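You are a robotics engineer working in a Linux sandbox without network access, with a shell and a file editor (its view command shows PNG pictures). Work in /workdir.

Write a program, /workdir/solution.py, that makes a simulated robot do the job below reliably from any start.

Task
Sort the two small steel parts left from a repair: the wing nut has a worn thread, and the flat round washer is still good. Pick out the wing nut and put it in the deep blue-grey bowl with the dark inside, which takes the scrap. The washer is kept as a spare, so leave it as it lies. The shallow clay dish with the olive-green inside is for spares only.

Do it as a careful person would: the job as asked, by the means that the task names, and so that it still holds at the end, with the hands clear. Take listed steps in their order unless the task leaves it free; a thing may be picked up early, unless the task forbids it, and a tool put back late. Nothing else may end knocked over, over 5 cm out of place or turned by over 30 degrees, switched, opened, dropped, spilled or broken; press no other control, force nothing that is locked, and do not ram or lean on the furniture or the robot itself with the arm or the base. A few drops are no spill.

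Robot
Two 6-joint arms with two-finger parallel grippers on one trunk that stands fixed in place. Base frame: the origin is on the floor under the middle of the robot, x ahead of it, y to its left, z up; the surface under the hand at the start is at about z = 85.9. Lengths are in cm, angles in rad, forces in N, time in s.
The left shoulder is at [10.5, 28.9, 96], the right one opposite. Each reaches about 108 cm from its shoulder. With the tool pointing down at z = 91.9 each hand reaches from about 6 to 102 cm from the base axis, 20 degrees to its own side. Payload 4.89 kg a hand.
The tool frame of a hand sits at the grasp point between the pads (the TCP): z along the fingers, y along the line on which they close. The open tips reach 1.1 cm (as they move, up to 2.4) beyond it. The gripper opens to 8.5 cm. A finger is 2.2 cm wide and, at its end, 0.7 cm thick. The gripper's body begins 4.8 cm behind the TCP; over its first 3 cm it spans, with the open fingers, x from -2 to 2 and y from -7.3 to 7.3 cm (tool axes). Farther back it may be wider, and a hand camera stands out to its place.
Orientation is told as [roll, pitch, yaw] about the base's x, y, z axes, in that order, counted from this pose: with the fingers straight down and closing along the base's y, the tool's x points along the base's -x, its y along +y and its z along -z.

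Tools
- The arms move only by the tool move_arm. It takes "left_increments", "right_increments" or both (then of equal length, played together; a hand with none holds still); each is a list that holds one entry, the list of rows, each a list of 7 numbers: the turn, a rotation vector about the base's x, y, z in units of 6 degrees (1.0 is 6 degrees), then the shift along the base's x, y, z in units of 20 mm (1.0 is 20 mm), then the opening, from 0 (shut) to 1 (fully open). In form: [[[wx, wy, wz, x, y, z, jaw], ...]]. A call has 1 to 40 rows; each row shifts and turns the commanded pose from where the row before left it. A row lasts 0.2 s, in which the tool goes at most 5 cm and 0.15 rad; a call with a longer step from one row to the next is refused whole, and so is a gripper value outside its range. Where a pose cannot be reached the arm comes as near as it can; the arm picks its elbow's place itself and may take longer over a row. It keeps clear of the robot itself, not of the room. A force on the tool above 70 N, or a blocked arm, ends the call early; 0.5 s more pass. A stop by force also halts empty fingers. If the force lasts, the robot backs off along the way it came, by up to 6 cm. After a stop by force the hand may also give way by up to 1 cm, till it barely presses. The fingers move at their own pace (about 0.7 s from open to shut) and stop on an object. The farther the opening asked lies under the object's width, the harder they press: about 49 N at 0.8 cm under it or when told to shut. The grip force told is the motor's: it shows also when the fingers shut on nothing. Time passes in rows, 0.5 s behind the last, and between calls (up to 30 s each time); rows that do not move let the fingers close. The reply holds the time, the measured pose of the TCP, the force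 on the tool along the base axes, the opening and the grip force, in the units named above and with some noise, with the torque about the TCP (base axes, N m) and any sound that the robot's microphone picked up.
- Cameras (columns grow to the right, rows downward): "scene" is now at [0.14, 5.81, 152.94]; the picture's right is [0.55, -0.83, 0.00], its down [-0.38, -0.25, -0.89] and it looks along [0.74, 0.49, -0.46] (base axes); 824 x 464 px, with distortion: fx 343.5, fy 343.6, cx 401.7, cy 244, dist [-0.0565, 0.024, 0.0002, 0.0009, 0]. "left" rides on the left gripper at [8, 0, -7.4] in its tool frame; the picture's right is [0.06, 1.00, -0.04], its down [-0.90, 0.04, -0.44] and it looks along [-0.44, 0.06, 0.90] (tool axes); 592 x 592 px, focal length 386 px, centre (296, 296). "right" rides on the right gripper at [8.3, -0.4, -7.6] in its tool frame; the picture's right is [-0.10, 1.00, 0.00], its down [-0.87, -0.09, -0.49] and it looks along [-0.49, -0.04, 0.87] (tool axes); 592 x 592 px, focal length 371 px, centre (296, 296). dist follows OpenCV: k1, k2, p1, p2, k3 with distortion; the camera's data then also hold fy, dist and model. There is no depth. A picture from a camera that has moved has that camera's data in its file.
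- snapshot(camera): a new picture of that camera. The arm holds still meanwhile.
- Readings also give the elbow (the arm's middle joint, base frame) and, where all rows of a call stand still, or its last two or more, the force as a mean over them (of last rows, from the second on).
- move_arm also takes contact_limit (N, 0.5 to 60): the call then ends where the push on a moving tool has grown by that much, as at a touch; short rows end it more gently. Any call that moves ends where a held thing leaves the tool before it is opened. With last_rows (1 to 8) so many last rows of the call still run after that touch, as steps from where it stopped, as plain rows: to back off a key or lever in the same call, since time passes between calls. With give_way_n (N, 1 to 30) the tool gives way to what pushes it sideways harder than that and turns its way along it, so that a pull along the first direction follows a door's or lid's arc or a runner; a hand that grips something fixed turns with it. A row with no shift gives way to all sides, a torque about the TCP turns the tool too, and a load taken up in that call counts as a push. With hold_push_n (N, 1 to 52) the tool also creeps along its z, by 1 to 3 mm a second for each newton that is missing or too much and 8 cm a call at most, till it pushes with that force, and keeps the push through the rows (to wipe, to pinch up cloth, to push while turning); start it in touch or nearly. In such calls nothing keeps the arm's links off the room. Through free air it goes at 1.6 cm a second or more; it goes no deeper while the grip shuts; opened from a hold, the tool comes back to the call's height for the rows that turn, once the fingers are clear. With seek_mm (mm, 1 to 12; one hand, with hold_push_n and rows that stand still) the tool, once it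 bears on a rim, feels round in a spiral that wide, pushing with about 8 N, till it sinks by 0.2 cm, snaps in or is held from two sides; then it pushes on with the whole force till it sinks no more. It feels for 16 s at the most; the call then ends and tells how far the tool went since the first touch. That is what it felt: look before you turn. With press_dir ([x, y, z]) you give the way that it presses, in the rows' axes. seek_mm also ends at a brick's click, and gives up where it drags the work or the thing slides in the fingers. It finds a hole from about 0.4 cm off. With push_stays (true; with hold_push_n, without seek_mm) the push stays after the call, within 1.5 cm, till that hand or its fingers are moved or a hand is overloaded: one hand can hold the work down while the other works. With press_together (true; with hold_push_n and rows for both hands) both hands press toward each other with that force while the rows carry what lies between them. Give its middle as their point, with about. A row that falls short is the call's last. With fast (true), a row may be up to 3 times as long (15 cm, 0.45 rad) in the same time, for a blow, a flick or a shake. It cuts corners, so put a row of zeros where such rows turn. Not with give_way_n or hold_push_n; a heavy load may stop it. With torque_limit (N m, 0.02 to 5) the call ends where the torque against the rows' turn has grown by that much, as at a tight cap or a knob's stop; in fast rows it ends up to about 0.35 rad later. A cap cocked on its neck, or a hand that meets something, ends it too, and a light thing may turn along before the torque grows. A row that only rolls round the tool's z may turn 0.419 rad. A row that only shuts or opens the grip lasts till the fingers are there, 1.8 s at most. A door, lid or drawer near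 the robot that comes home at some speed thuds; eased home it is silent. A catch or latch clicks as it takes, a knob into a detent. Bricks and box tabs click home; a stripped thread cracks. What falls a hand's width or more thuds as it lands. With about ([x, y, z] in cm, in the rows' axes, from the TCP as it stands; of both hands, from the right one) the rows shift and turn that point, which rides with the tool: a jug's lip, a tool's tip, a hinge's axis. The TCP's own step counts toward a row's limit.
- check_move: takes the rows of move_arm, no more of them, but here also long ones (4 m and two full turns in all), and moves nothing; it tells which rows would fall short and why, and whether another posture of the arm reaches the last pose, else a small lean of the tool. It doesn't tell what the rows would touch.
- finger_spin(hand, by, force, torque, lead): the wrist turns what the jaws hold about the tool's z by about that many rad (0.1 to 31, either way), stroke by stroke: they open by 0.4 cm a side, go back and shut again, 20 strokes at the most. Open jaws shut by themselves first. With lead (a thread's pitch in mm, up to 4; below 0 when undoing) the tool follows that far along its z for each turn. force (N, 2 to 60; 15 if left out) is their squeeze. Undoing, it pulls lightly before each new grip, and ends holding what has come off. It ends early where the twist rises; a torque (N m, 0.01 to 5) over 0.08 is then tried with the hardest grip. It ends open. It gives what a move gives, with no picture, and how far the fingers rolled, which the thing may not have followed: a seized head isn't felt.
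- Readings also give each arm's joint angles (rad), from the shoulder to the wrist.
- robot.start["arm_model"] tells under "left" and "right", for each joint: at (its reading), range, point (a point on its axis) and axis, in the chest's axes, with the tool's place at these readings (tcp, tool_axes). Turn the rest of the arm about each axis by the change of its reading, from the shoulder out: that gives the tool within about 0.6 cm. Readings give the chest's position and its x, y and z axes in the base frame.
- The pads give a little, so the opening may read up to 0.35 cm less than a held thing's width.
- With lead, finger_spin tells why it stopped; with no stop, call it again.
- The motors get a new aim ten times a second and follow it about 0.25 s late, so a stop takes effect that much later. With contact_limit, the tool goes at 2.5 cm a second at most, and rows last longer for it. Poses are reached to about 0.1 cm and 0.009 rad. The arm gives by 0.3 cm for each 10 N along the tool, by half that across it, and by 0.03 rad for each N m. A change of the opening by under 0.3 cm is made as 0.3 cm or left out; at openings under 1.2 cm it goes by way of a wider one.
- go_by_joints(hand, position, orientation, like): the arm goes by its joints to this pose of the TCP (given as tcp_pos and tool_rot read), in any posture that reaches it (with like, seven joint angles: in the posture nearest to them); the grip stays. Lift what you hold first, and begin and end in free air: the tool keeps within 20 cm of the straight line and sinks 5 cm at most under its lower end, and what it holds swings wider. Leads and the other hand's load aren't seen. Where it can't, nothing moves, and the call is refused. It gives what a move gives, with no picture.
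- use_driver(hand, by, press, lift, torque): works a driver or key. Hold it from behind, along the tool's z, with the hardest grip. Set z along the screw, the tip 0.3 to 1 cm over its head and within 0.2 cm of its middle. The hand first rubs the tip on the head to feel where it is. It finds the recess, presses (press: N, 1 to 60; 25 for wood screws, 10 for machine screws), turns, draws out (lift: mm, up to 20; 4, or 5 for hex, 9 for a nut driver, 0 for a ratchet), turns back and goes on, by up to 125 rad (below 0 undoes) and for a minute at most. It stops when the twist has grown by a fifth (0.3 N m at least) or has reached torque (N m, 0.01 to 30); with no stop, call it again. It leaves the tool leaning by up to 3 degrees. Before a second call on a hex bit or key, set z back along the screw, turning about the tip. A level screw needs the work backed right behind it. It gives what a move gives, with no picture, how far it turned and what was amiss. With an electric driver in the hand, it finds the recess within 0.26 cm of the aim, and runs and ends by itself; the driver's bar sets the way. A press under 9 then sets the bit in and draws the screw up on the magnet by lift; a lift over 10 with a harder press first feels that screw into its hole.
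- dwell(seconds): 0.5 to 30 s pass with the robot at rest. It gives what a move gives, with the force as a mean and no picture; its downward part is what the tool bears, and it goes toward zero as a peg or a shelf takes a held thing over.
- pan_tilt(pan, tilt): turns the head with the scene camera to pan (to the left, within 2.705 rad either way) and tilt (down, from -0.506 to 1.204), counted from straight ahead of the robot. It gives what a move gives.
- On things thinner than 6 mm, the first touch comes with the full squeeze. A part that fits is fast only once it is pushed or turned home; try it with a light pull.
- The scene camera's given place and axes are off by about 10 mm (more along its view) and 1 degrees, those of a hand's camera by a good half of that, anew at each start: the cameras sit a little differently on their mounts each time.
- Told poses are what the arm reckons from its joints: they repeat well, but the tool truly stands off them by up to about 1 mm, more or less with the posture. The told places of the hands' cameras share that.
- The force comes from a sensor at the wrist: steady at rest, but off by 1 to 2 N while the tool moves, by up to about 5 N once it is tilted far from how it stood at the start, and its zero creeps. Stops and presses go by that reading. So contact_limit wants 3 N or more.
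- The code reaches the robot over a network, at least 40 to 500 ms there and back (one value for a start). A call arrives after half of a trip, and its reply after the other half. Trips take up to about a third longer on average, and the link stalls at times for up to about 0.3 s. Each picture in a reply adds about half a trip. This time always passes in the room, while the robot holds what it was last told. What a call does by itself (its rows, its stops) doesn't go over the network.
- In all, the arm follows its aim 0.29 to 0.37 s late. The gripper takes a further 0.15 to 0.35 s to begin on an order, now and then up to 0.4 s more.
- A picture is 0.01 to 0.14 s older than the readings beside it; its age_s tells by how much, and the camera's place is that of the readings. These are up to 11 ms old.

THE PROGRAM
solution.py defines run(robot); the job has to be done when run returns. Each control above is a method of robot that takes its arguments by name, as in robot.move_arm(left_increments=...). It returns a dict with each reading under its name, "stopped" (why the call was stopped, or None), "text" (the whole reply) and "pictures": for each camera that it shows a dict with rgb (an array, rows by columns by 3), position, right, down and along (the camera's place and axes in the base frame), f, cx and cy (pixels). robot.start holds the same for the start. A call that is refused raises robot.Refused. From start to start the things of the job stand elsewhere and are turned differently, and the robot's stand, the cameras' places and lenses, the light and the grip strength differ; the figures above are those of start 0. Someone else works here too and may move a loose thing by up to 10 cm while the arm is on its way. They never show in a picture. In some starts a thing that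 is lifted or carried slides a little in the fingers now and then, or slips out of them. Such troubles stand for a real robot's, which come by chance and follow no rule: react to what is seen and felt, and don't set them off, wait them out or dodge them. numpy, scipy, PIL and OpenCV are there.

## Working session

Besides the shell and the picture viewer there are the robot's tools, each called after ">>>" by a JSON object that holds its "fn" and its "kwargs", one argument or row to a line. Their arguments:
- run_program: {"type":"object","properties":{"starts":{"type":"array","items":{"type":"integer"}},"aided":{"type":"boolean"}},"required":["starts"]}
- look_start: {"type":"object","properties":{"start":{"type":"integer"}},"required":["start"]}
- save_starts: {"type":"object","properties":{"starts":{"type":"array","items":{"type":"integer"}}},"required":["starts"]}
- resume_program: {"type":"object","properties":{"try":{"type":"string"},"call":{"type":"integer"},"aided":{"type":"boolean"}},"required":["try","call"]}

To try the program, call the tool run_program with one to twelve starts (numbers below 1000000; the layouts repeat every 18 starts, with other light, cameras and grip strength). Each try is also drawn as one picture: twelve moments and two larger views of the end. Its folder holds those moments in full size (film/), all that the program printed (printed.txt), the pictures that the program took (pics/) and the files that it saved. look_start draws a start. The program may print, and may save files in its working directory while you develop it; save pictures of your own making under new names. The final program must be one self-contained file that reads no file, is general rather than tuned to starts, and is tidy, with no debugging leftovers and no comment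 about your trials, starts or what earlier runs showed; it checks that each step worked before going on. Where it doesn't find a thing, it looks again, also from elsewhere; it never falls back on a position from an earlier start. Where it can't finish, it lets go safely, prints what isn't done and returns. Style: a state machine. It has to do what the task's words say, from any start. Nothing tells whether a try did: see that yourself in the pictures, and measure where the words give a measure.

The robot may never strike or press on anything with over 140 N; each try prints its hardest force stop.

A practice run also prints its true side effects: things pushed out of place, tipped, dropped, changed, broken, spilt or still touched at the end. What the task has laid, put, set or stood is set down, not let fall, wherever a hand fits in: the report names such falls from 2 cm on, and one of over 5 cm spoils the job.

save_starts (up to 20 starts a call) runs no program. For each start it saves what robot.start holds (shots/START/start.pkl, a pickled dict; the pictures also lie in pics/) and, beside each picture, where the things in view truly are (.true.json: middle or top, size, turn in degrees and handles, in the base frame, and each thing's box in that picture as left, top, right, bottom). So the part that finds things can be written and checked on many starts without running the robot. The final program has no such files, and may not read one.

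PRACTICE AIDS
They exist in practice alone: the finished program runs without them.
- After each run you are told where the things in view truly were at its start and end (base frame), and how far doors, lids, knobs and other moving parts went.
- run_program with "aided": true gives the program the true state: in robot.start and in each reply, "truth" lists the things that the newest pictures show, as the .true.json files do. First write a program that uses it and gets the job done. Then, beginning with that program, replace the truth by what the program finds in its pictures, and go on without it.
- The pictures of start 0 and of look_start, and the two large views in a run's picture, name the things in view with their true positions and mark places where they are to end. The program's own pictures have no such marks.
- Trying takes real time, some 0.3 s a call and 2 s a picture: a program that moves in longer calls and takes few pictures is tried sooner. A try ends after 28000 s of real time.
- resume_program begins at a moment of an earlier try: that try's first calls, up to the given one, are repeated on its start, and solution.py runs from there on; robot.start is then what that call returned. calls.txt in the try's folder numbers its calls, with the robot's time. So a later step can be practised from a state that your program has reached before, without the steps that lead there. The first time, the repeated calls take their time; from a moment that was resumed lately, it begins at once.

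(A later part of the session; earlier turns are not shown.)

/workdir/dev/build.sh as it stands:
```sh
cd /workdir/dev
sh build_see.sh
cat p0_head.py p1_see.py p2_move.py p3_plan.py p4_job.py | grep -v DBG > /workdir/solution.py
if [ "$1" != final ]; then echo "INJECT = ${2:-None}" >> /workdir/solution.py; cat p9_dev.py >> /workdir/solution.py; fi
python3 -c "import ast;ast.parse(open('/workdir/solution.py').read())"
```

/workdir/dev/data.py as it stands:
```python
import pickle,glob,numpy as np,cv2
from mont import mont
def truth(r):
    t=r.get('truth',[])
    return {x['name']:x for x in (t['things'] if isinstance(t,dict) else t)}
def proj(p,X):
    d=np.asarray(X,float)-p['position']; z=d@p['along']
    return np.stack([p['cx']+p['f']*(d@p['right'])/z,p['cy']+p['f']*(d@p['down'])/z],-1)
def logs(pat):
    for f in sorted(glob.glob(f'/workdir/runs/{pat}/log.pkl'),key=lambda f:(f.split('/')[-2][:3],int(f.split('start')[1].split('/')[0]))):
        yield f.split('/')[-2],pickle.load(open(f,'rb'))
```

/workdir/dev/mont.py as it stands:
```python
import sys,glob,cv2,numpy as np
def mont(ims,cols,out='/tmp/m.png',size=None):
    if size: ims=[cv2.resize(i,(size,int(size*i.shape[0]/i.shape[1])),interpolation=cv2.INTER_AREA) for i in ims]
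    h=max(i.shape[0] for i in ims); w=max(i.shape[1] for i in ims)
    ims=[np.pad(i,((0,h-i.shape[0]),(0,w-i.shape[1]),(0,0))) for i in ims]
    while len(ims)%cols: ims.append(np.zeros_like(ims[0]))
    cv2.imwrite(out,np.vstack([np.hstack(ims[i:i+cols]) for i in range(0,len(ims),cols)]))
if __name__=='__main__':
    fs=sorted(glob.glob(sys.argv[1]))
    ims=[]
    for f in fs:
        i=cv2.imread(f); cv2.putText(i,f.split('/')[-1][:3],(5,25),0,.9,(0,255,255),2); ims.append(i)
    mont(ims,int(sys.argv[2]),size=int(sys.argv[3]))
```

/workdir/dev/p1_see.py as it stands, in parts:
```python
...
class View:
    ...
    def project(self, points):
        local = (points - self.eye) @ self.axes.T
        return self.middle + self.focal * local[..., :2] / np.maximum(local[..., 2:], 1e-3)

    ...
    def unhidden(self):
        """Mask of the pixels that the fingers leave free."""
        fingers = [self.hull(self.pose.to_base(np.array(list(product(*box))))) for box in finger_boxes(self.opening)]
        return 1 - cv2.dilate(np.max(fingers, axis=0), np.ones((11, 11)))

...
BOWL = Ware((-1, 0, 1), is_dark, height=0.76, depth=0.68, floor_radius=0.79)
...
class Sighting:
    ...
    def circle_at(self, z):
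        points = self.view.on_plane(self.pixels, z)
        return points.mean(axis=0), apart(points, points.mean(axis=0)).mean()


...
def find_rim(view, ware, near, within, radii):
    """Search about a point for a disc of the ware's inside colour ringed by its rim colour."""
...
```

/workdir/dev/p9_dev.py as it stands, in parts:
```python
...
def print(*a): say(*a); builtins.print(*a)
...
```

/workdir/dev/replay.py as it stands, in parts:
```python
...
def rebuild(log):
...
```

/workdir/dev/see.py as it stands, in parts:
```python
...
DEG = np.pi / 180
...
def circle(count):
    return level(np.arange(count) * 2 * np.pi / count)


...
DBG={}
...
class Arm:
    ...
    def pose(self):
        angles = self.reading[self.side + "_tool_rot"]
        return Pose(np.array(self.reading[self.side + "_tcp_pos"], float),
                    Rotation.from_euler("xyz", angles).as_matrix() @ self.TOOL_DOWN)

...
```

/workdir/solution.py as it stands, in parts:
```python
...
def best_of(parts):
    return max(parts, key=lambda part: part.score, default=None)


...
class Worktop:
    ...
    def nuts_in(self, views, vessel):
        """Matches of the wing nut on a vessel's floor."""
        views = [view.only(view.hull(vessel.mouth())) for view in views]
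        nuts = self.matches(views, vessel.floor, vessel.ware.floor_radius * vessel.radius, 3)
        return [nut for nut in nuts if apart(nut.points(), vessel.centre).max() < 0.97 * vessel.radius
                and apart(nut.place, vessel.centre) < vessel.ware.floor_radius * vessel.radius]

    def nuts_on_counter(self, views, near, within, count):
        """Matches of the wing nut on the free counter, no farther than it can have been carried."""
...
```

```bash
cd /workdir/dev; cat p4_job.py
```

```text
# ---------------------------------------------------------------- the job

class State(Enum):
    SURVEY = auto()
    CHANGE_HANDS = auto()
    MEASURE = auto()
    INSPECT = auto()
    SEARCH = auto()
    SCAN = auto()
    APPROACH = auto()
    GRASP = auto()
    CARRY = auto()
    SET_DOWN = auto()
    VERIFY = auto()
    RECOVER = auto()
    FINISH = auto()
    GIVE_UP = auto()
    END = auto()


class Job:
    """The state machine. Each state is a method that returns the next state."""
    MOST_STEPS, MOST_SETBACKS = 120, 10
    # The hand's y and heading for the first looks over the counter: one along it, the others across it.
    SIDE_STATION = (12, 55 * DEG)
    STATIONS = ((10, 5 * DEG), (0, 8 * DEG), (14, 30 * DEG), (2, 30 * DEG), (0, -30 * DEG), (-10, -40 * DEG))
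    STATION_X, STATION_TILT = 52.0, 55 * DEG
    PARKING_X, PARKING_Y = 38.0, 36.0
    # The tilt and side step of each close look, and the score that a match needs over the looks so far.
    CLOSE_LOOKS = ((28 * DEG, 0, 0.42), (38 * DEG, 4, 0.28), (24 * DEG, -4, 0.18))
    LEAST_ON_COUNTER = 0.28

    def __init__(self, robot):
        self.robot = robot
        self.arm, self.other = Arm(robot, "left"), Arm(robot, "right")
        self.worktop = self.planner = self.bowl_sighting = None
        self.views, self.sightings, self.station = [], [], None
        self.nut = self.plan = self.load = self.resting = self.unconfirmed = None
        self.lead = self.agenda = self.washer_lay = None
        self.released = False
        self.visits = Counter()
        self.trouble = ""

    def run(self):
        state = State.SURVEY
        while state is not State.END:
            self.visits[state] += 1
            if sum(self.visits.values()) > self.MOST_STEPS or self.visits[State.RECOVER] > self.MOST_SETBACKS:
                state = self.fail(f"too many attempts failed ({self.trouble})")
            try:
                state = getattr(self, state.name.lower())()
            except (Setback, self.robot.Refused) as setback:
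                print(f"{state.name}: {setback}")
                self.trouble = str(setback)
                state = State.END if state in (State.FINISH, State.GIVE_UP) else State.RECOVER

    def fail(self, reason):
        self.trouble = reason
        return State.GIVE_UP

    def travel(self, goal, opening=None):
        """Go to a pose by a free route; an empty hand takes the given opening where there is room."""
        arm, load = self.arm, self.load if self.arm.holding else ()
        if opening is not None and opening < arm.opening:
            arm.grip(opening)
        route = None if goal is None else self.planner.route(goal, arm.opening, load)
        if route is None:
            raise Setback("the hand has no free way to where it is needed")
        arm.go(*route, pace=2.0 if arm.holding else 2.5)
        if opening is not None and opening > arm.asked_opening:
            arm.grip(opening)

    def look_at(self, target, height, tilt, aside=0.0):
        self.travel(self.planner.lookout(target, height, tilt, aside), None if self.arm.holding else FULL_OPENING)
        return self.arm.look()

    def track(self, view, vessel, within=13):
        """Update a vessel's place from a view; tells whether the view shows it."""
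        sighting = find_rim(view, vessel.ware, vessel.centre, within, (vessel.radius - 0.3, vessel.radius + 0.3))
        if sighting is None:
            return False
        centre, radius = sighting.circle_at(vessel.centre[2])
        if abs(radius / vessel.radius - 1) > 0.07:
            return False
        vessel.centre = centre
        return True

    def update(self, view):
        """Take note of where the view shows the dish, the bowl and the washer now."""
        worktop = self.worktop
        self.track(view, worktop.bowl)
        if self.track(view, worktop.dish):
            worktop.washer = find_washer(view, worktop.dish) or worktop.washer

    @property
    def own_views(self):
        return [view for view in self.views if view.mount is self.arm.mount]

    def look_from(self, y, heading):
        """Add a view from high over the counter's front, if the arm reaches that station."""
        station = Pose.leaning(np.array([self.STATION_X, y, self.arm.home.position[2]]), heading, self.STATION_TILT)
        if not self.arm.reaches(station):
            return False
        self.arm.go(station)
        self.station = station
        self.views.append(self.arm.look())
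        return True

    def survey(self):
        """From high up, find the dish in two views, which gives the counter's height, and the bowl."""
        arm, other = self.arm, self.other
        parking = np.array([self.PARKING_X, other.sign * self.PARKING_Y, other.home.position[2]])
        other.go(Pose(parking, other.home.axes))
        ahead = np.array([self.STATION_X + 30, 0, arm.home.position[2] - 28])
        arm.asked_opening, self.sightings = FULL_OPENING, []
        if not self.views:
            self.look_from(*self.SIDE_STATION)
        for station in self.STATIONS:
            if not self.look_from(*station):
                continue
            sighting = find_rim(self.views[-1], DISH, ahead, 45, (4, 10))
            self.sightings += [sighting] if sighting else []
            if len(self.sightings) < 2:
                continue
            dish = Vessel.triangulated(DISH, self.sightings)
            if dish is None:
                self.sightings = self.sightings[-1:]
            elif self.find_bowl(dish):
                self.worktop = Worktop(dish, Vessel.standing(BOWL, self.bowl_sighting, dish.foot))
                self.worktop.chart_clutter(self.views)
                self.planner = Planner(arm, self.worktop)
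                better = self.stretch(other) < self.stretch(arm) - 2
                return State.CHANGE_HANDS if better and not self.visits[State.CHANGE_HANDS] else State.MEASURE
        return self.fail("the dish and the bowl were not both found")

    def find_bowl(self, dish):
        """Tells whether one of the views shows most of the bowl's rim."""
        for view in reversed(self.own_views):
            sighting = find_rim(view, BOWL, dish.centre + 3 * UP, 45, (0.9 * dish.radius, 1.4 * dish.radius))
            if sighting is not None and sighting.share > 0.65:
                self.bowl_sighting = sighting
                return True
        return False

    def stretch(self, arm):
        return max(apart(vessel.centre, arm.shoulder) for vessel in (self.worktop.dish, self.worktop.bowl))

    def change_hands(self):
        self.withdraw()
        self.arm, self.other, self.planner = self.other, self.arm, None
        return State.SURVEY

    def withdraw(self):
        """Draw the hand back and up, to the free front of the counter."""
        pose = self.arm.pose
        if self.planner is not None and pose.position[2] < self.worktop.height + 20:
            self.travel(self.station)

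    def measure(self):
        """Come closer to the dish, and fit the camera's mount and the dish's height."""
        worktop = self.worktop
        fitted = False
        for height, tilt, aside in ((16, 45 * DEG, 0), (9, 28 * DEG, 0), (13, 40 * DEG, -4), (13, 40 * DEG, 4)):
            dish = worktop.dish
            self.views.append(self.look_at(dish.floor, height, tilt, aside))
            fitted = fitted or fit_mount_shift(self.own_views)
            sighting = find_rim(self.views[-1], DISH, dish.centre, 13, (0.8 * dish.radius, 1.2 * dish.radius))
            if sighting is None:
                continue
            self.sightings.append(sighting)
            dish = Vessel.triangulated(DISH, self.sightings) if fitted else worktop.dish
            if dish is None:
                self.sightings = [sighting]
                worktop.dish.centre = sighting.circle_at(worktop.dish.centre[2])[0]
                continue
            worktop.dish, worktop.bowl = dish, Vessel.standing(BOWL, self.bowl_sighting, dish.foot)
            worktop.chart_clutter(self.views)
            if fitted and height < 16 and len(self.sightings) > 2:
                self.lead = dish.floor if self.nut is None else self.nut.place
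                return State.INSPECT
        raise Setback("the dish could not be measured from close by")

    def inspect(self):
        """Look closely at the place where the nut should be, from more sides while in doubt."""
        worktop, views = self.worktop, []
        vessel = worktop.vessel_at(self.lead)
        for tilt, aside, needed in self.CLOSE_LOOKS:
            target = self.lead if vessel is None else vessel.floor
            views.append(self.look_at(target, 9 if vessel is worktop.dish else 11, tilt, aside))
            self.update(views[-1])
            if vessel is None:
                nut = best_of(worktop.nuts_on_counter(views, self.lead, 4, 2))
                needed = max(needed, self.LEAST_ON_COUNTER)
            else:
                nut = best_of(worktop.nuts_in(views, vessel))
            if nut is not None and nut.score > needed:
                self.nut, self.agenda = nut, None
                return State.FINISH if vessel is worktop.bowl else State.APPROACH
        return State.SEARCH

    def search(self):
        """Go through the vessels and the counter, beginning near the hand."""
        if self.agenda is None:
            worktop, hand = self.worktop, self.arm.pose.position
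            dish, bowl, middle = worktop.dish.floor, worktop.bowl.floor, worktop.middle
            stretches = [dish, dish - [14, 8, 0], dish - [30, 8, 0], middle - [8, 0, 0], middle - [24, 0, 0]]
            self.agenda = [(State.INSPECT, dish), (State.INSPECT, bowl)] + [(State.SCAN, place) for place in stretches]
            self.agenda.sort(key=lambda item: apart(item[1], hand) + 8 * (item[0] is State.SCAN))
        if self.agenda:
            state, self.lead = self.agenda.pop(0)
            return state
        if self.released:
            return self.fail("it was let go on the bowl's floor, but could not be seen afterwards")
        return self.fail("it was not found")

    def scan(self):
        """Look over a stretch of the counter, and put what is like the nut first on the agenda."""
        view = self.look_at(self.lead, 15, 32 * DEG)
        self.update(view)
        self.views.append(view)
        self.worktop.chart_clutter(self.views)
        nut = best_of(self.worktop.nuts_on_counter([view], self.lead, 22, 5))
        if nut is not None and nut.score > 0.8 * self.LEAST_ON_COUNTER:
            self.agenda.insert(0, (State.INSPECT, nut.place))
        return State.SEARCH

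    def approach(self):
        """Bring the fingers just over the nut, and see that it is still there."""
        worktop, nut = self.worktop, self.nut
        self.plan = self.planner.grasp(nut)
        if self.plan is None:
            if self.visits[State.CHANGE_HANDS] < 3 and Planner(self.other, worktop).grasp(nut):
                return State.CHANGE_HANDS
            return self.fail("it lies where neither hand can take it")
        self.travel(self.plan.pose.shifted(Planner.HOVER * UP), self.plan.opening)
        view = self.arm.look()
        seen = match_nut([view], nut.place, worktop.nut_span, worktop.rings())
        still_there = seen.score > 0.5 * nut.score and apart(seen.place, nut.place) < 0.4
        found_twice = self.unconfirmed is not None and apart(self.unconfirmed, nut.place) < 0.4
        self.lead = self.unconfirmed = nut.place
        return State.GRASP if still_there or found_twice else State.INSPECT

    def grasp(self):
        """Lower the fingers round the nut, shut them, and lift."""
        arm, goal = self.arm, self.plan.pose
        self.unconfirmed, self.washer_lay = None, self.washer_lay or self.worktop.washer
        beyond = 0 if self.plan.raised else 0.7
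        gap = arm.feel_down(goal.shifted(-beyond * UP), beyond + 0.25) - beyond
        if gap > 0.45:
            raise Setback(f"the fingers met something {gap:.1f} cm above the grasp")
        if arm.reading["stopped"] or beyond:
            arm.go(arm.pose.shifted((0.08 + tip_reach(1.2) - tip_reach(arm.opening)) * UP))
        arm.shut_gently()
        if not arm.holding:
            raise Setback("the fingers shut on nothing")
        self.load = arm.pose.to_tool(self.nut.points())
        self.released = False
        arm.go(goal.shifted(Planner.HOVER * UP), pace=1.0)
        return State.CARRY

    def check_grip(self):
        if not self.arm.holding:
            raise Setback("the wing nut slipped out of the fingers")

    def carry(self):
        """Bring the nut over the bowl, and see that the bowl is still under it."""
        arm, bowl = self.arm, self.worktop.bowl
        self.check_grip()
        self.resting = self.planner.set_down(self.load, arm.opening + RELEASE_GAP)
        if self.resting is None:
            return self.fail("the hand cannot reach into the bowl")
        self.travel(self.resting.shifted(self.planner.rim_headroom * UP))
        self.check_grip()
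        expected = bowl.centre
        if self.track(arm.look(), bowl):
            if apart(bowl.centre, expected) > 0.6:
                return State.CARRY
            self.resting = self.resting.shifted(bowl.centre - expected)
            return State.SET_DOWN
        for aside in (0, -8, 8):
            if self.track(self.look_at(bowl.floor, 17, 45 * DEG, aside), bowl, within=25):
                return State.CARRY
        return self.fail("the bowl was not found again")

    def set_down(self):
        """Lower the nut until it touches the bowl's floor, let go, and rise."""
        arm = self.arm
        gap = arm.feel_down(self.resting.shifted(-0.4 * UP), 0.9)
        if gap > 2.5:
            raise Setback(f"the hand met something {gap:.1f} cm above the bowl's floor")
        self.check_grip()
        held = arm.opening
        arm.grip(held + RELEASE_GAP)
        if arm.opening < held + RELEASE_GAP / 2:
            raise Setback("the fingers did not open")
        self.released = True
        arm.go(self.resting.shifted(self.planner.rim_headroom * UP), pace=1.5)
        return State.VERIFY

    def verify(self):
        self.lead = self.worktop.bowl.floor
        return State.INSPECT

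    def recover(self):
        """After a setback: ease the hand up, then go on from what it holds and what is known."""
        arm = self.arm
        arm.grip(arm.asked_opening)
        if self.planner is None or self.lead is None:
            self.withdraw()
            return State.SURVEY
        if not arm.holding and arm.opening < 2:
            arm.grip(2)
        rise = self.worktop.bowl.centre[2] + 4 - arm.pose.position[2]
        while rise > 0.5 and not arm.reaches(arm.pose.shifted(rise * UP)):
            rise -= 0.5
        if rise > 0.5:
            arm.go(arm.pose.shifted(rise * UP), pace=1.0)
        return State.CARRY if arm.holding else State.SEARCH

    def finish(self):
        """See that the washer still lies as it did, and clear the work."""
        print("The wing nut is in the bowl." if self.released else "The wing nut slipped and fell into the bowl.")
        dish = self.worktop.dish
        view = self.look_at(dish.floor, 12, 38 * DEG)
        washer = find_washer(view, dish) if self.track(view, dish) else None
        if washer is None:
            print("The washer could not be seen in the dish.")
        elif self.washer_lay is not None and apart(washer.place, self.washer_lay.place) > 0.6:
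            print(f"The washer lies {apart(washer.place, self.washer_lay.place):.1f} cm from where it lay.")
        self.withdraw()
        return State.END

    def give_up(self):
        """Put back what the hand holds, clear the work, and say what is left."""
        print(f"Not done: the wing nut is not known to be in the bowl, because {self.trouble}")
        arm = self.arm
        if arm.holding:
            self.travel(self.plan.pose.shifted(Planner.HOVER * UP))
            arm.feel_down(self.plan.pose, 0.5)
            arm.grip(self.plan.opening)
            arm.go(self.plan.pose.shifted(Planner.HOVER * UP), pace=1.0)
        self.withdraw()
        return State.END


def run(robot):
    Job(robot).run()
```

```bash
cd /workdir/dev; python3 - <<'E'
s=open('p4_job.py').read()
s=s.replace("""                nut = best_of(worktop.nuts_on_counter(views, self.lead, 4, 2))
                needed = max(needed, self.LEAST_ON_COUNTER)
            else:
                nut = best_of(worktop.nuts_in(views, vessel))
""","""                nut = best_of(worktop.nuts_on_counter(views, self.lead, 4, 2))
            else:
                nut = best_of(worktop.nuts_in(views, vessel))
            if vessel is not worktop.dish:
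                needed = max(needed, self.LEAST_OUTSIDE_DISH)
""")
s=s.replace("LEAST_ON_COUNTER","LEAST_OUTSIDE_DISH")
open('p4_job.py','w').write(s)
E
grep -n LEAST_ON *.py; cat p9_dev.py; sh build.sh dev; tail -n 80 ../solution.py | head -8; cat summ.py
```

```text
see.py:978:    LEAST_ON_COUNTER = 0.28
see.py:1140:                needed = max(needed, self.LEAST_ON_COUNTER)
see.py:1170:        if nut is not None and nut.score > 0.8 * self.LEAST_ON_COUNTER:


# ======== dev wrapper
import pickle, time, traceback
np.set_printoptions(precision=2, suppress=True, linewidth=160)
import builtins
TRACE = open('trace.txt', 'w')
def say(*a): builtins.print(*a, file=TRACE, flush=True)
def print(*a): say(*a); builtins.print(*a)
class Logged:
    def __init__(s, robot):
        s.r, s.start, s.Refused, s.log = robot, robot.start, robot.Refused, [("start", {}, dict(robot.start))]
        s.job = None; s.injected = 0; s.state = ''
    def call(s, name, **kw):
        r = getattr(s.r, name)(**kw); s.log.append((name, dict(kw, state=s.state), dict(r)))
        if name == 'snapshot': say('   pic', sum(l[0] == 'snapshot' for l in s.log))
        elif r['stopped']: say('   stopped:', r['stopped'])
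        return r
    def move_arm(s, **kw):
        if INJECT and s.state == INJECT['state'] and s.injected < INJECT.get('times', 1) and s.job.arm.holding:
            key = s.job.arm.side + '_increments'
            rows = kw[key][0]
            if np.abs(np.array(rows)[:, :6]).sum() > 0:
                s.injected += 1
                rng = np.random.default_rng(int(abs(s.start['left_tcp_pos'][0]) * 100 + s.start['pictures']['left']['rgb'].sum()) + s.injected)
                k = max(0, int(len(rows) * rng.uniform(*INJECT['share'])))
                o = (s.job.arm.opening + 0.9) / 8.5
                hold = [[0] * 6 + [o]] * (int(rng.integers(1, 4)) if k == 0 else 0)
                rows = rows[:k] + hold + [r[:6] + [o] for r in rows[k:k + 4]] + [[0] * 6 + [o]] * 2
                s.call('move_arm', **{key: [rows[:40]]})
                say('   INJECTED DROP', k, len(hold))
                r = dict(s.call('move_arm', **{key: [[[0] * 7] * 3]})); r['stopped'] = 'injected'
                return r
        return s.call('move_arm', **kw)
    def snapshot(s, **kw): return s.call('snapshot', **kw)
def show(n):
    return None if n is None else f"{n.rest} {n.place} yaw {n.yaw/DEG:.0f} span {n.span:.2f} s={n.score:.2f}"
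def instrument(job, R):
    def wrap(name):
        f = getattr(job, name)
        def g():
            R.state = name; t = time.process_time()
            say(f"> {name} t={job.arm.reading['t']:.1f}")
            try: return f()
            finally:
                a = job.arm; p = a.pose; w = job.worktop
                say(f"   cpu {time.process_time()-t:.1f} {a.side} at {p.position} tilt {p.tilt/DEG:.0f} head {np.arctan2(p.axes[1,0],p.axes[0,0])/DEG:.0f} w={a.opening:.2f}")
                if name == 'approach' and job.plan: say('   plan', job.plan.pose.position, round(job.plan.opening, 2), 'crowd', round(w.crowding(job.planner.body(job.plan.pose, job.plan.opening)), 2))
                if name in ('inspect', 'scan'):
                    t = R.log[-1][2].get('truth') or []; t = t['things'] if isinstance(t, dict) else t
                    say('   TRUE', [(x['centre'], x.get('yaw'), x.get('tilt')) for x in t if x['name'] == 'wing nut'])
                if w and name in ('survey', 'measure', 'inspect'):
                    say(f"   dish {w.dish.centre} r{w.dish.radius:.2f} bowl {w.bowl.centre} r{w.bowl.radius:.2f} washer {None if w.washer is None else w.washer.place} nut {show(job.nut)}")
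        setattr(job, name, g)
    for st in State:
        if st is not State.END: wrap(st.name.lower())
_match = match_nut
def match_nut(*a, **k):
    n = _match(*a, **k); say('     match', show(n)); return n
_rim = find_rim
def find_rim(view, ware, *a, **k):
    r = _rim(view, ware, *a, **k); say('     rim', 'dish' if ware is DISH else 'bowl', r and round(r.share, 2)); return r
def run(robot):
    R = Logged(robot)
    import signal
    def boom(*a): raise RuntimeError('cpu limit')
    try:
        signal.signal(signal.SIGPROF, boom); signal.setitimer(signal.ITIMER_PROF, 240)
    except Exception as e: say('no timer', e)
    try:
        R.job = job = Job(R); instrument(job, R); job.run()
    except Exception:
        print(traceback.format_exc())
    finally:
        pickle.dump(R.log, open('log.pkl', 'wb'))


def run(robot):
    Job(robot).run()
INJECT = None


# ======== dev wrapper
import sys,glob,re,pickle,numpy as np
from data import *
np.set_printoptions(precision=2,suppress=True,linewidth=200)
for name,log in logs(sys.argv[1]):
    tr=open(f'/workdir/runs/{name}/trace.txt').read()
    st=re.findall(r'^> (\w+)',tr,re.M)
    cpu=max(map(float,re.findall(r'cpu ([\d.]+)',tr)))
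    g=re.findall(r'> grasp.*?cpu [\d.]+ (\w+) at \[.*?\] (tilt.*?)\n',tr,re.S)
    T={}
    for n,k,r in log:
        for kk,v in truth(r).items():
            if v.get('centre') is not None: T.setdefault(kk,[]).append(np.array(v['centre']))
    mv={k:round(float(np.linalg.norm(v[-1]-v[0])),2) for k,v in T.items() if np.linalg.norm(v[-1]-v[0])>.05 and k not in ('wing nut','fork','spoon','strawberry','knife','table knife')}
    F=max(np.linalg.norm(r[s+'_contact_force']) for n,k,r in log for s in ('left','right') if s+'_contact_force' in r)
    print(name,' '.join(s[:4] for s in st),'|',g,'cpu',cpu,'end',T['wing nut'][-1]-T['blue dish'][-1],'moved',mv,'F',round(F,1))
```

>>> {"fn": "run_program", "kwargs": {
  "starts": [126,127,130,131,133,137,140],
  "aided": true
}}

```text
start 126: the program ran to its end; ended at 73 s after 32 calls; force stops 0; side effects: none; picture: runs/013_start126/film.png
truly, at the start (base frame, cm): blue dish middle [77.2, 41.1, 88.5], turned 165.0 degrees; washer middle [86.8, 22.6, 86.6], turned 6.0 degrees; bag of nuts middle [60.2, 65.9, 92.0]; slice of bread middle [56.1, -66.5, 88.1]; strawberry middle [64.9, -42.6, 87.7], turned 72.0 degrees; strawberry middle [66.1, -38.2, 87.7], turned -158.0 degrees; small cutting board middle [86.0, 59.9, 95.9], turned -7.0 degrees; strawberry middle [68.9, -42.8, 87.8], turned 120.0 degrees; wide drawer cabinet top drawer middle [64.1, 43.6, 71.1], slid to 0.0 (shut 0.0, open 49.1); painted plate middle [90.8, 33.0, 92.7], turned -76.0 degrees; berry dish middle [69.2, -40.4, 87.1], turned 2.0 degrees; medium cutting board middle [84.7, 67.4, 98.7], turned -1.0 degrees
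truly, at the end (base frame, cm): blue dish middle [77.2, 41.1, 88.5], turned 165.0 degrees; washer middle [86.8, 22.6, 86.6], turned 6.0 degrees; strawberry middle [64.9, -42.6, 87.7], turned 72.0 degrees; strawberry middle [66.1, -38.2, 87.7], turned -158.0 degrees
truly, parts that move: wide drawer cabinet top drawer slides from 0 (shut) to 491 (open) mm: 0 at the start, 0 to 0 on the way, 0 at the end; rice cooker cook button slides from 0 (shut) to 1 (open) mm: -0 at the start, -0 to -0 on the way, -0 at the end
The wing nut is in the bowl.

start 127: the program ran to its end; ended at 680 s after 421 calls; force stops 0; side effects: none; picture: runs/013_start127/film.png
truly, at the start (base frame, cm): wing nut middle [94.5, -6.9, 99.4], turned -8.0 degrees; blue dish middle [79.5, 22.6, 100.8], turned 166.0 degrees
truly, at the end (base frame, cm): wing nut middle [78.8, 21.2, 98.9], turned -130.0 degrees; blue dish middle [79.4, 22.7, 100.8], turned 166.0 degrees; washer middle [99.4, -3.2, 98.5], turned -8.0 degrees; bag of nuts middle [64.4, 48.1, 108.3], turned -41.0 degrees; olive oil bottle middle [27.9, 66.5, 111.0], turned -89.0 degrees; salt bottle middle [43.4, 69.2, 108.0], turned -109.0 degrees; cooking spoon middle [38.2, 77.4, 117.2], turned -154.0 degrees
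truly, parts that move: rice cooker cook button slides from 0 (shut) to 2 (open) mm: -0 at the start, -0 to -0 on the way, -0 at the end; wide drawer cabinet top drawer slides from 0 (shut) to 554 (open) mm: 0 at the start, 0 to 0 on the way, 0 at the end; open-bay cabinet drawer slides from 0 (shut) to 554 (open) mm: 0 at the start, 0 to 0 on the way, 0 at the end
CARRY: stopped in row 8 (right hand): the held thing left the tool; the commanded pose is now the measured one
GRASP: stopped in row 4 (right hand): the held thing left the tool; the commanded pose is now the measured one
The wing nut is in the bowl.

start 130: the program ran to its end; ended at 108 s after 43 calls; force stops 0; side effects: none; picture: runs/013_start130/film.png
truly, at the start (base frame, cm): wing nut middle [89.0, -11.6, 100.1], turned 2.0 degrees; blue dish middle [73.3, 22.2, 101.4], turned -141.0 degrees; washer middle [93.3, -7.0, 99.1], turned 2.0 degrees; strawberry middle [63.2, -72.2, 100.3], turned -160.0 degrees; strawberry middle [61.4, -77.5, 100.3], turned 70.0 degrees; strawberry middle [66.3, -77.9, 100.4], turned 118.0 degrees; strawberry middle [68.9, -72.4, 100.4], turned -24.0 degrees; berry dish middle [66.8, -75.1, 99.7], turned 0.0 degrees
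truly, at the end (base frame, cm): wing nut middle [73.5, 22.3, 100.1], turned 20.0 degrees; blue dish middle [73.3, 22.2, 101.4], turned -141.0 degrees; washer middle [93.3, -7.0, 99.1], turned 2.0 degrees; bag of nuts middle [58.9, 45.1, 108.4], turned -42.0 degrees; salt bottle middle [38.4, 66.7, 109.4], turned -110.0 degrees
truly, parts that move: rice cooker cook button slides from 0 (shut) to 2 (open) mm: -0 at the start, -0 to -0 on the way, -0 at the end; wide drawer cabinet top drawer slides from 0 (shut) to 555 (open) mm: 0 at the start, 0 to 0 on the way, 0 at the end
The wing nut is in the bowl.

start 131: the program ran to its end; ended at 73 s after 32 calls; force stops 0; side effects: none; picture: runs/013_start131/film.png
truly, at the start (base frame, cm): wing nut middle [83.6, 17.7, 86.7], turned -8.0 degrees; blue dish middle [70.0, 44.6, 87.8], turned 86.0 degrees; washer middle [87.6, 20.8, 85.9], turned -8.0 degrees; bag of nuts middle [55.4, 66.5, 91.6]; painted plate middle [83.0, 36.7, 91.9], turned -113.0 degrees
truly, at the end (base frame, cm): blue dish middle [70.0, 44.6, 87.8], turned 86.0 degrees; washer middle [87.6, 20.8, 85.9], turned -8.0 degrees; strawberry middle [62.6, -40.9, 87.0], turned 73.0 degrees; strawberry middle [63.9, -36.5, 87.0], turned -157.0 degrees; strawberry middle [66.8, -41.0, 87.1], turned 121.0 degrees; blender lid middle [90.4, -23.3, 119.1], turned -87.0 degrees
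truly, parts that move: rice cooker cook button slides from 0 (shut) to 1 (open) mm: -0 at the start, -0 to -0 on the way, -0 at the end; wide drawer cabinet top drawer slides from 0 (shut) to 486 (open) mm: 0 at the start, 0 to 0 on the way, 0 at the end
The wing nut is in the bowl.

start 133: the program ran to its end; ended at 99 s after 49 calls; force stops 0; side effects: wing nut was dropped, not set down; wing nut was let fall 11 cm into its place; picture: runs/013_start133/film.png
truly, at the start (base frame, cm): wing nut middle [90.2, -14.8, 95.7], turned -6.0 degrees; blue dish middle [83.9, 10.4, 97.1], turned 1.0 degrees; washer middle [94.9, -11.0, 94.9], turned -6.0 degrees
truly, at the end (base frame, cm): wing nut middle [79.5, 12.0, 95.3], turned 48.0 degrees; blue dish middle [83.9, 10.4, 97.1], turned 1.0 degrees; washer middle [94.9, -11.0, 94.9], turned -6.0 degrees; olive oil bottle middle [34.7, 64.1, 108.0], turned -96.0 degrees; cooking spoon middle [45.9, 73.3, 112.5], turned -162.0 degrees; salt bottle middle [49.9, 64.7, 103.9], turned -116.0 degrees; bag of nuts middle [67.5, 41.8, 104.1], turned -48.0 degrees; slotted spoon middle [40.3, 76.2, 111.8], turned 108.0 degrees
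truly, parts that move: rice cooker cook button slides from 0 (shut) to 2 (open) mm: -0 at the start, -0 to -0 on the way, -0 at the end; wide drawer cabinet top drawer slides from 0 (shut) to 537 (open) mm: 0 at the start, 0 to 0 on the way, 0 at the end
CARRY: stopped in row 7 (right hand): the held thing left the tool; the commanded pose is now the measured one
The wing nut slipped and fell into the bowl.

start 137: the program ran to its end; ended at 108 s after 43 calls; force stops 0; side effects: none; picture: runs/013_start137/film.png
truly, at the start (base frame, cm): wing nut middle [92.3, -11.7, 99.9], turned -23.0 degrees; blue dish middle [82.5, 18.1, 101.3], turned -85.0 degrees; washer middle [98.1, -9.4, 99.0], turned -23.0 degrees
truly, at the end (base frame, cm): wing nut middle [82.3, 18.2, 99.9], turned 6.0 degrees; blue dish middle [82.5, 18.1, 101.3], turned -85.0 degrees; washer middle [98.1, -9.4, 99.0], turned -23.0 degrees; olive oil bottle middle [34.3, 68.1, 113.6], turned -97.0 degrees; bag of nuts middle [68.1, 44.8, 108.4], turned -49.0 degrees; salt bottle middle [50.1, 68.6, 108.9], turned -117.0 degrees; cooking spoon middle [45.9, 78.1, 115.0], turned -162.0 degrees
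truly, parts that move: wide drawer cabinet top drawer slides from 0 (shut) to 556 (open) mm: 0 at the start, 0 to 0 on the way, 0 at the end
The wing nut is in the bowl.

start 140: the program ran to its end; ended at 83 s after 32 calls; force stops 0; side effects: none; picture: runs/013_start140/film.png
truly, at the start (base frame, cm): wing nut middle [89.6, -2.7, 95.7], turned -14.0 degrees; blue dish middle [81.4, 28.0, 97.0], turned -9.0 degrees; washer middle [94.7, 0.3, 94.8], turned -14.0 degrees; bag of nuts middle [61.5, 48.3, 103.7], turned -41.0 degrees
truly, at the end (base frame, cm): blue dish middle [81.4, 28.0, 97.0], turned -9.0 degrees; washer middle [94.7, 0.3, 94.8], turned -14.0 degrees
truly, parts that move: rice cooker cook button slides from 0 (shut) to 2 (open) mm: -0 at the start, -0 to -0 on the way, -0 at the end; wide drawer cabinet top drawer slides from 0 (shut) to 538 (open) mm: 0 at the start, 0 to 0 on the way, 0 at the end
The wing nut is in the bowl.
```

```bash
cd /workdir/dev; python3 summ.py '013_*' | cut -c1-700; cat ../runs/013_start133/trace.txt | cut -c1-220; cat ../runs/013_start133/calls.txt | tail -30 | cut -c1-200
```

```text
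013_start126 surv meas insp appr gras carr set_ veri insp fini | [('left', 'tilt 27 head 10 w=1.13')] cpu 3.4 end [-0.1 -0.1 -1.1] moved {} F 4.6
013_start127 surv chan surv meas insp appr gras carr carr carr carr carr carr carr carr carr carr carr carr carr carr carr carr carr carr carr carr carr carr carr carr carr carr carr carr carr carr carr carr carr carr carr carr carr carr carr carr carr carr carr carr carr carr carr carr carr carr carr carr carr carr carr carr carr carr carr carr carr carr carr carr carr carr carr carr carr carr carr carr carr carr carr carr carr carr carr carr carr carr carr carr reco sear insp sear scan sear scan sear insp sear scan sear insp appr gras reco sear scan sear insp appr gras carr set_ veri insp fini | [('right', 'tilt 27 head -10 w=1.31'), ('right', 'tilt 35 head 45 w=0.00'), ('right', 'tilt 31 
013_start130 surv chan surv meas insp appr insp appr gras carr set_ veri insp fini | [('right', 'tilt 27 head 0 w=1.28')] cpu 3.6 end [ 0.2  0.1 -1.3] moved {} F 3.3
013_start131 surv meas insp appr gras carr set_ veri insp fini | [('left', 'tilt 39 head 5 w=1.08')] cpu 3.5 end [ 0.  -0.2 -1.1] moved {} F 3.1
013_start133 surv chan surv meas insp appr gras carr carr carr carr reco sear insp fini | [('right', 'tilt 43 head -5 w=1.23')] cpu 3.3 end [-4.4  1.6 -1.8] moved {} F 3.5
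013_start137 surv chan surv meas insp appr insp appr gras carr set_ veri insp fini | [('right', 'tilt 35 head -15 w=1.51')] cpu 3.6 end [-0.2  0.1 -1.4] moved {} F 5.4
013_start140 surv meas insp appr gras carr set_ veri insp fini | [('left', 'tilt 23 head -5 w=1.40')] cpu 3.4 end [ 0.2 -0.1 -1.3] moved {} F 3.9
> survey t=0.0
   pic 1
   pic 2
     rim dish 0.92
   pic 3
     rim dish 0.93
     rim bowl 0.97
   cpu 1.7 left at [ 51.99   0.05 130.33] tilt 55 head 8 w=8.50
   dish [ 92.14 -13.81  97.57] r6.55 bowl [ 84.18   9.92 100.18] r7.66 washer None nut None
> change_hands t=12.2
   cpu 0.0 right at [ 37.99 -35.95 121.26] tilt 0 head 180 w=8.50
> survey t=1.9
   pic 4
     rim dish 0.71
   pic 5
     rim dish 0.8
     rim bowl 0.93
   cpu 1.7 right at [ 51.98   0.03 121.25] tilt 55 head 7 w=8.50
   dish [ 92.16 -13.51  96.11] r6.47 bowl [84.45 10.24 98.76] r7.65 washer None nut None
> measure t=30.3
   pic 6
     rim dish 0.99
   pic 7
     rim dish 0.97
   cpu 0.8 right at [ 88.3  -13.19 104.21] tilt 31 head -5 w=8.50
   dish [ 92.1  -13.45  97.47] r6.56 bowl [ 84.46  10.31 100.09] r7.67 washer None nut None
> inspect t=37.5
   pic 8
     rim bowl None
     rim dish 0.96
     match base [ 93.32 -14.41  94.88] yaw 172 span 3.40 s=0.59
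     match wing [ 93.36 -14.35  94.88] yaw 348 span 3.29 s=0.33
     match wing [ 94.65 -14.11  94.88] yaw 159 span 3.29 s=0.20
   cpu 3.3 right at [ 89.04 -13.25 103.9 ] tilt 27 head -5 w=8.50
   TRUE [([93.2, -14.3, 95.7], -6.0, 0)]
   dish [ 92.15 -13.42  97.47] r6.56 bowl [ 84.46  10.31 100.09] r7.67 washer [ 95.01 -11.2   94.88] nut base [ 93.32 -14.41  94.88] yaw 172 span 3.40 s=0.59
> approach t=39.0
   pic 9
     match base [ 93.32 -14.36  94.88] yaw 174 span 3.40 s=0.69
   cpu 1.4 right at [ 92.4  -14.28 100.7 ] tilt 43 head -5 w=3.00
   plan [ 92.42 -14.33  97.47] 2.99 crowd 0.01
> grasp t=46.0
   stopped: stopped in row 17 (right hand): the force on the tool changed by as much as was asked; the commanded pose now lies on the row's line, as far along as the tool got
   cpu 0.0 right at [ 92.4  -14.35 100.67] tilt 43 head -5 w=1.23
> carry t=58.3
   pic 10
     rim bowl None
   pic 11
     rim bowl 0.85
   cpu 0.7 right at [ 75.39   8.75 111.85] tilt 43 head 10 w=1.23
> carry t=65.9
   pic 12
     rim bowl None
   pic 13
     rim bowl 0.87
   cpu 0.6 right at [ 74.89   8.83 111.95] tilt 43 head 10 w=1.23
> carry t=71.0
   pic 14
     rim bowl None
   pic 15
     rim bowl 0.83
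   cpu 0.6 right at [ 75.02   8.87 111.93] tilt 43 head 10 w=1.23
> carry t=76.3
   pic 16
     rim bowl None
   stopped: stopped in row 7 (right hand): the held thing left the tool; the commanded pose is now the measured one
   cpu 0.5 right at [ 76.34   9.02 110.71] tilt 42 head 10 w=0.08
CARRY: stopped in row 7 (right hand): the held thing left the tool; the commanded pose is now the measured one
> recover t=81.2
   cpu 0.0 right at [ 76.32   9.01 110.75] tilt 42 head 10 w=1.96
> search t=84.2
   cpu 0.0 right at [ 76.32   9.01 110.75] tilt 42 head 10 w=1.96
> inspect t=84.2
   pic 17
     rim bowl 0.88
     rim dish None
     match tips [79.37 12.33 94.87] yaw 48 span 3.63 s=0.58
     match side [79.24 12.08 94.87] yaw 58 span 3.85 s=0.39
     match side [79.72 12.38 94.87] yaw 39 span 3.85 s=0.42
   cpu 3.3 right at [ 79.95   9.58 105.81] tilt 31 head 10 w=8.50
   TRUE [([79.5, 12.0, 95.3], 48.0, 113)]
   dish [ 92.15 -13.42  97.47] r6.56 bowl [ 83.96  10.33 100.09] r7.67 washer [ 95.01 -11.2   94.88] nut tips [79.37 12.33 94.87] yaw 48 span 3.63 s=0.58
> finish t=87.9
The wing nut slipped and fell into the bowl.
   pic 18
     rim dish 0.99
   cpu 0.3 right at [ 51.98   0.03 121.3 ] tilt 55 head 8 w=8.50
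20 46.0 s move_arm
21 46.1 s snapshot
22 51.1 s move_arm
23 52.1 s move_arm
24 55.2 s move_arm
25 56.6 s move_arm
26 58.3 s move_arm
27 63.4 s move_arm
28 63.4 s snapshot
29 65.9 s move_arm
30 66.0 s snapshot
31 68.5 s move_arm
32 68.5 s snapshot
33 71.0 s move_arm
34 71.1 s snapshot
35 73.8 s move_arm
36 73.8 s snapshot
37 76.3 s move_arm
38 76.4 s snapshot
39 79.1 s move_arm
40 79.2 s snapshot
41 81.2 s move_arm
42 82.5 s move_arm
43 84.2 s move_arm
44 85.8 s move_arm
45 87.9 s move_arm
46 87.9 s snapshot
47 94.6 s move_arm
48 94.7 s snapshot
49 98.9 s move_arm
```

View /workdir/runs/013_start133/film.png

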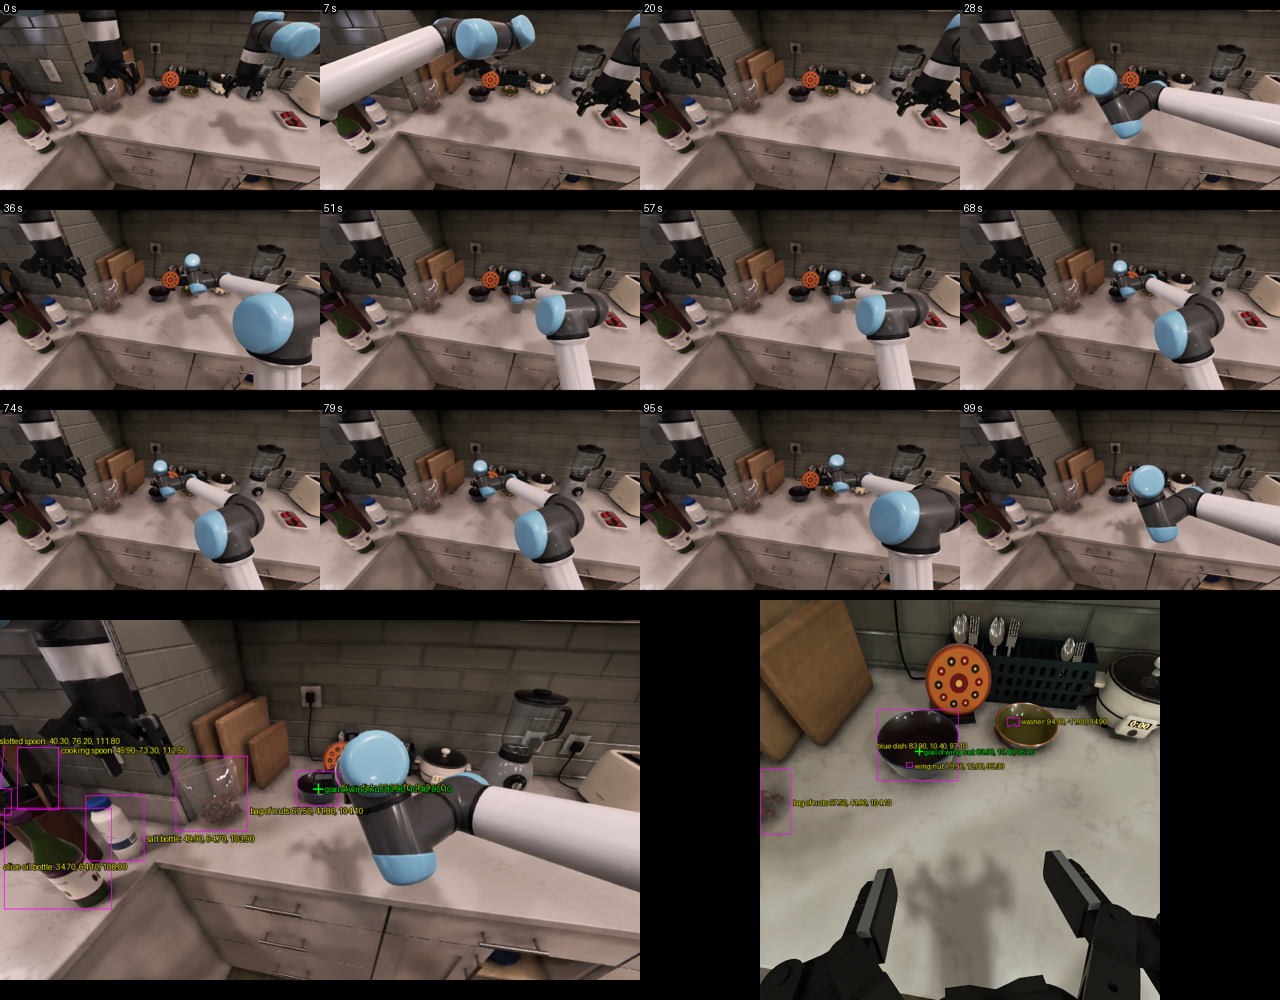

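```bash
cd /workdir/dev; cat replay.py data.py | head -80; ls ../runs/013_start133/pics | head -40; grep -n -A8 '> carry' ../runs/013_start127/trace.txt | head -30; grep -A3 '> carry' ../runs/013_start1{26,30,31,37,40}/trace.txt | grep rim
```

```text
"""Rebuild views/worktop from a dev log."""
import pickle,numpy as np
from see import *
from data import *
np.set_printoptions(precision=2,suppress=True,linewidth=200)
def rebuild(log):
    class R: start=log[0][2]
    arms={s:Arm(R,s) for s in('left','right')}
    V=[];rd=R.start
    for n,k,r in log[1:]:
        if n=='move_arm': rd=r
        else:
            a=arms[k['camera']]; a.reading=rd
            v=View(r['pictures'][a.side],a.mount,a.pose,a.opening); v.state=k['state']; v.T=truth(r); v.side=a.side; v.n=len(V)+1; V.append(v)
    side=next(v.side for v in V if v.state=='measure')
    i=next(i for i,v in enumerate(V) if v.state=='inspect')
    first=[v for v in V[:i] if v.side==side]
    fit_mount_shift(first[:-1])
    T={}
    for v in first: T.update(v.T)
    def top(k): return at_height(T[k]['centre'],T[k]['foot_top_z'][1])
    S=[find_rim(v,DISH,top('clay dish'),8,(5,7.5)) for v in first]
    dish=Vessel.triangulated(DISH,[s for s in S if s])
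    B=max([s for s in (find_rim(v,BOWL,top('blue dish'),8,(6,8.6)) for v in first) if s],key=lambda s:s.share)
    W=Worktop(dish,Vessel.standing(BOWL,B,dish.foot)); W.chart_clutter(V[:i]); W.washer=find_washer(V[i],dish)
    return [v for v in V[i:] if v.side==side],first,W,arms[side]
import pickle,glob,numpy as np,cv2
from mont import mont
def truth(r):
    t=r.get('truth',[])
    return {x['name']:x for x in (t['things'] if isinstance(t,dict) else t)}
def proj(p,X):
    d=np.asarray(X,float)-p['position']; z=d@p['along']
    return np.stack([p['cx']+p['f']*(d@p['right'])/z,p['cy']+p['f']*(d@p['down'])/z],-1)
def logs(pat):
    for f in sorted(glob.glob(f'/workdir/runs/{pat}/log.pkl'),key=lambda f:(f.split('/')[-2][:3],int(f.split('start')[1].split('/')[0]))):
        yield f.split('/')[-2],pickle.load(open(f,'rb'))
000_left.json
000_left.png
000_right.json
000_right.png
000_scene.json
000_scene.png
004_left.json
004_left.png
006_left.json
006_left.png
009_left.json
009_left.png
014_right.json
014_right.png
016_right.json
016_right.png
019_right.json
019_right.png
021_right.json
021_right.png
023_right.json
023_right.png
027_right.json
027_right.png
037_right.json
037_right.png
039_right.json
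039_right.png
042_right.json
042_right.png
044_right.json
044_right.png
047_right.json
047_right.png
049_right.json
049_right.png
052_right.json
052_right.png
059_right.json
059_right.png
45:> carry t=59.1
46-   pic 10
47-     rim bowl None
48-   pic 11
49-     rim bowl 0.83
50-   cpu 0.4 right at [ 71.12  19.42 115.23] tilt 43 head 20 w=1.31
51:> carry t=67.0
52-   pic 12
53-     rim bowl None
54-   pic 13
55-     rim bowl 0.84
56-   cpu 0.3 right at [ 71.01  19.39 115.28] tilt 43 head 20 w=1.31
57:> carry t=72.0
58-   pic 14
59-     rim bowl None
60-   pic 15
61-     rim bowl 0.86
62-   cpu 0.3 right at [ 70.93  19.42 115.33] tilt 43 head 20 w=1.31
63:> carry t=76.8
64-   pic 16
65-     rim bowl None
66-   pic 17
67-     rim bowl 0.85
68-   cpu 0.4 right at [ 70.92  19.37 115.29] tilt 43 head 20 w=1.31
69:> carry t=81.8
70-   pic 18
71-     rim bowl None
72-   pic 19
73-     rim bowl 0.85
74-   cpu 0.4 right at [ 70.91  19.35 115.28] tilt 43 head 20 w=1.31
../runs/013_start126/trace.txt-     rim bowl 0.62
../runs/013_start130/trace.txt-     rim bowl 0.62
../runs/013_start131/trace.txt-     rim bowl 0.56
../runs/013_start137/trace.txt-     rim bowl 0.6
../runs/013_start140/trace.txt-     rim bowl 0.62
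```

```bash
cd /workdir/dev; cat > t_carry.py <<'E'
import sys
from replay import *
ims=[]
for name,log in logs(sys.argv[1]):
    try: V,first,W,arm=rebuild(log)
    except Exception as e: print(name,'ERR',e); continue
    C=[v for v in V if v.state=='carry']
    if not C: continue
    v=C[0]; b=W.bowl
    s=find_rim(v,BOWL,b.centre,13,(b.radius-.3,b.radius+.3))
    print(name,'score',round(DBG['rim'],2),s and round(s.share,2), s and (s.circle_at(b.centre[2])[0][:2]-np.array(first[-1].T.get('blue dish',v.T.get('blue dish',{'centre':[0,0]}))['centre'][:2])), round(v.pose.tilt/DEG))
    im=np.uint8(np.clip(v.rgb**0.6*200,0,255)).copy(); m=v.unhidden()
    cs,_=cv2.findContours(1-m,cv2.RETR_LIST,cv2.CHAIN_APPROX_NONE); cv2.drawContours(im,cs,-1,(255,0,0),1)
    for p in v.project(b.centre+b.radius*circle(40)): cv2.circle(im,tuple(int(x) for x in p),2,(0,255,0),-1)
    ims.append(im[...,::-1])
ims=ims[:6]
while len(ims)%3: ims.append(ims[0]*0)
cv2.imwrite('/tmp/m.png',cv2.resize(np.vstack([np.hstack(ims[i:i+3]) for i in range(0,len(ims),3)]),None,fx=.75,fy=.75,interpolation=cv2.INTER_AREA))
E
python3 t_carry.py '013_*'
```

```text
013_start126 score 0.38 0.62 [ 0.   -0.04] 31
013_start127 score 0.29 None None 35
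013_start130 score 0.38 0.62 [0.09 0.09] 27
013_start131 score 0.35 0.57 [ 0.04 -0.03] 31
013_start133 score 0.25 None None 39
013_start137 score 0.36 0.6 [0.01 0.02] 36
013_start140 score 0.32 0.62 [0.07 0.02] 23
```

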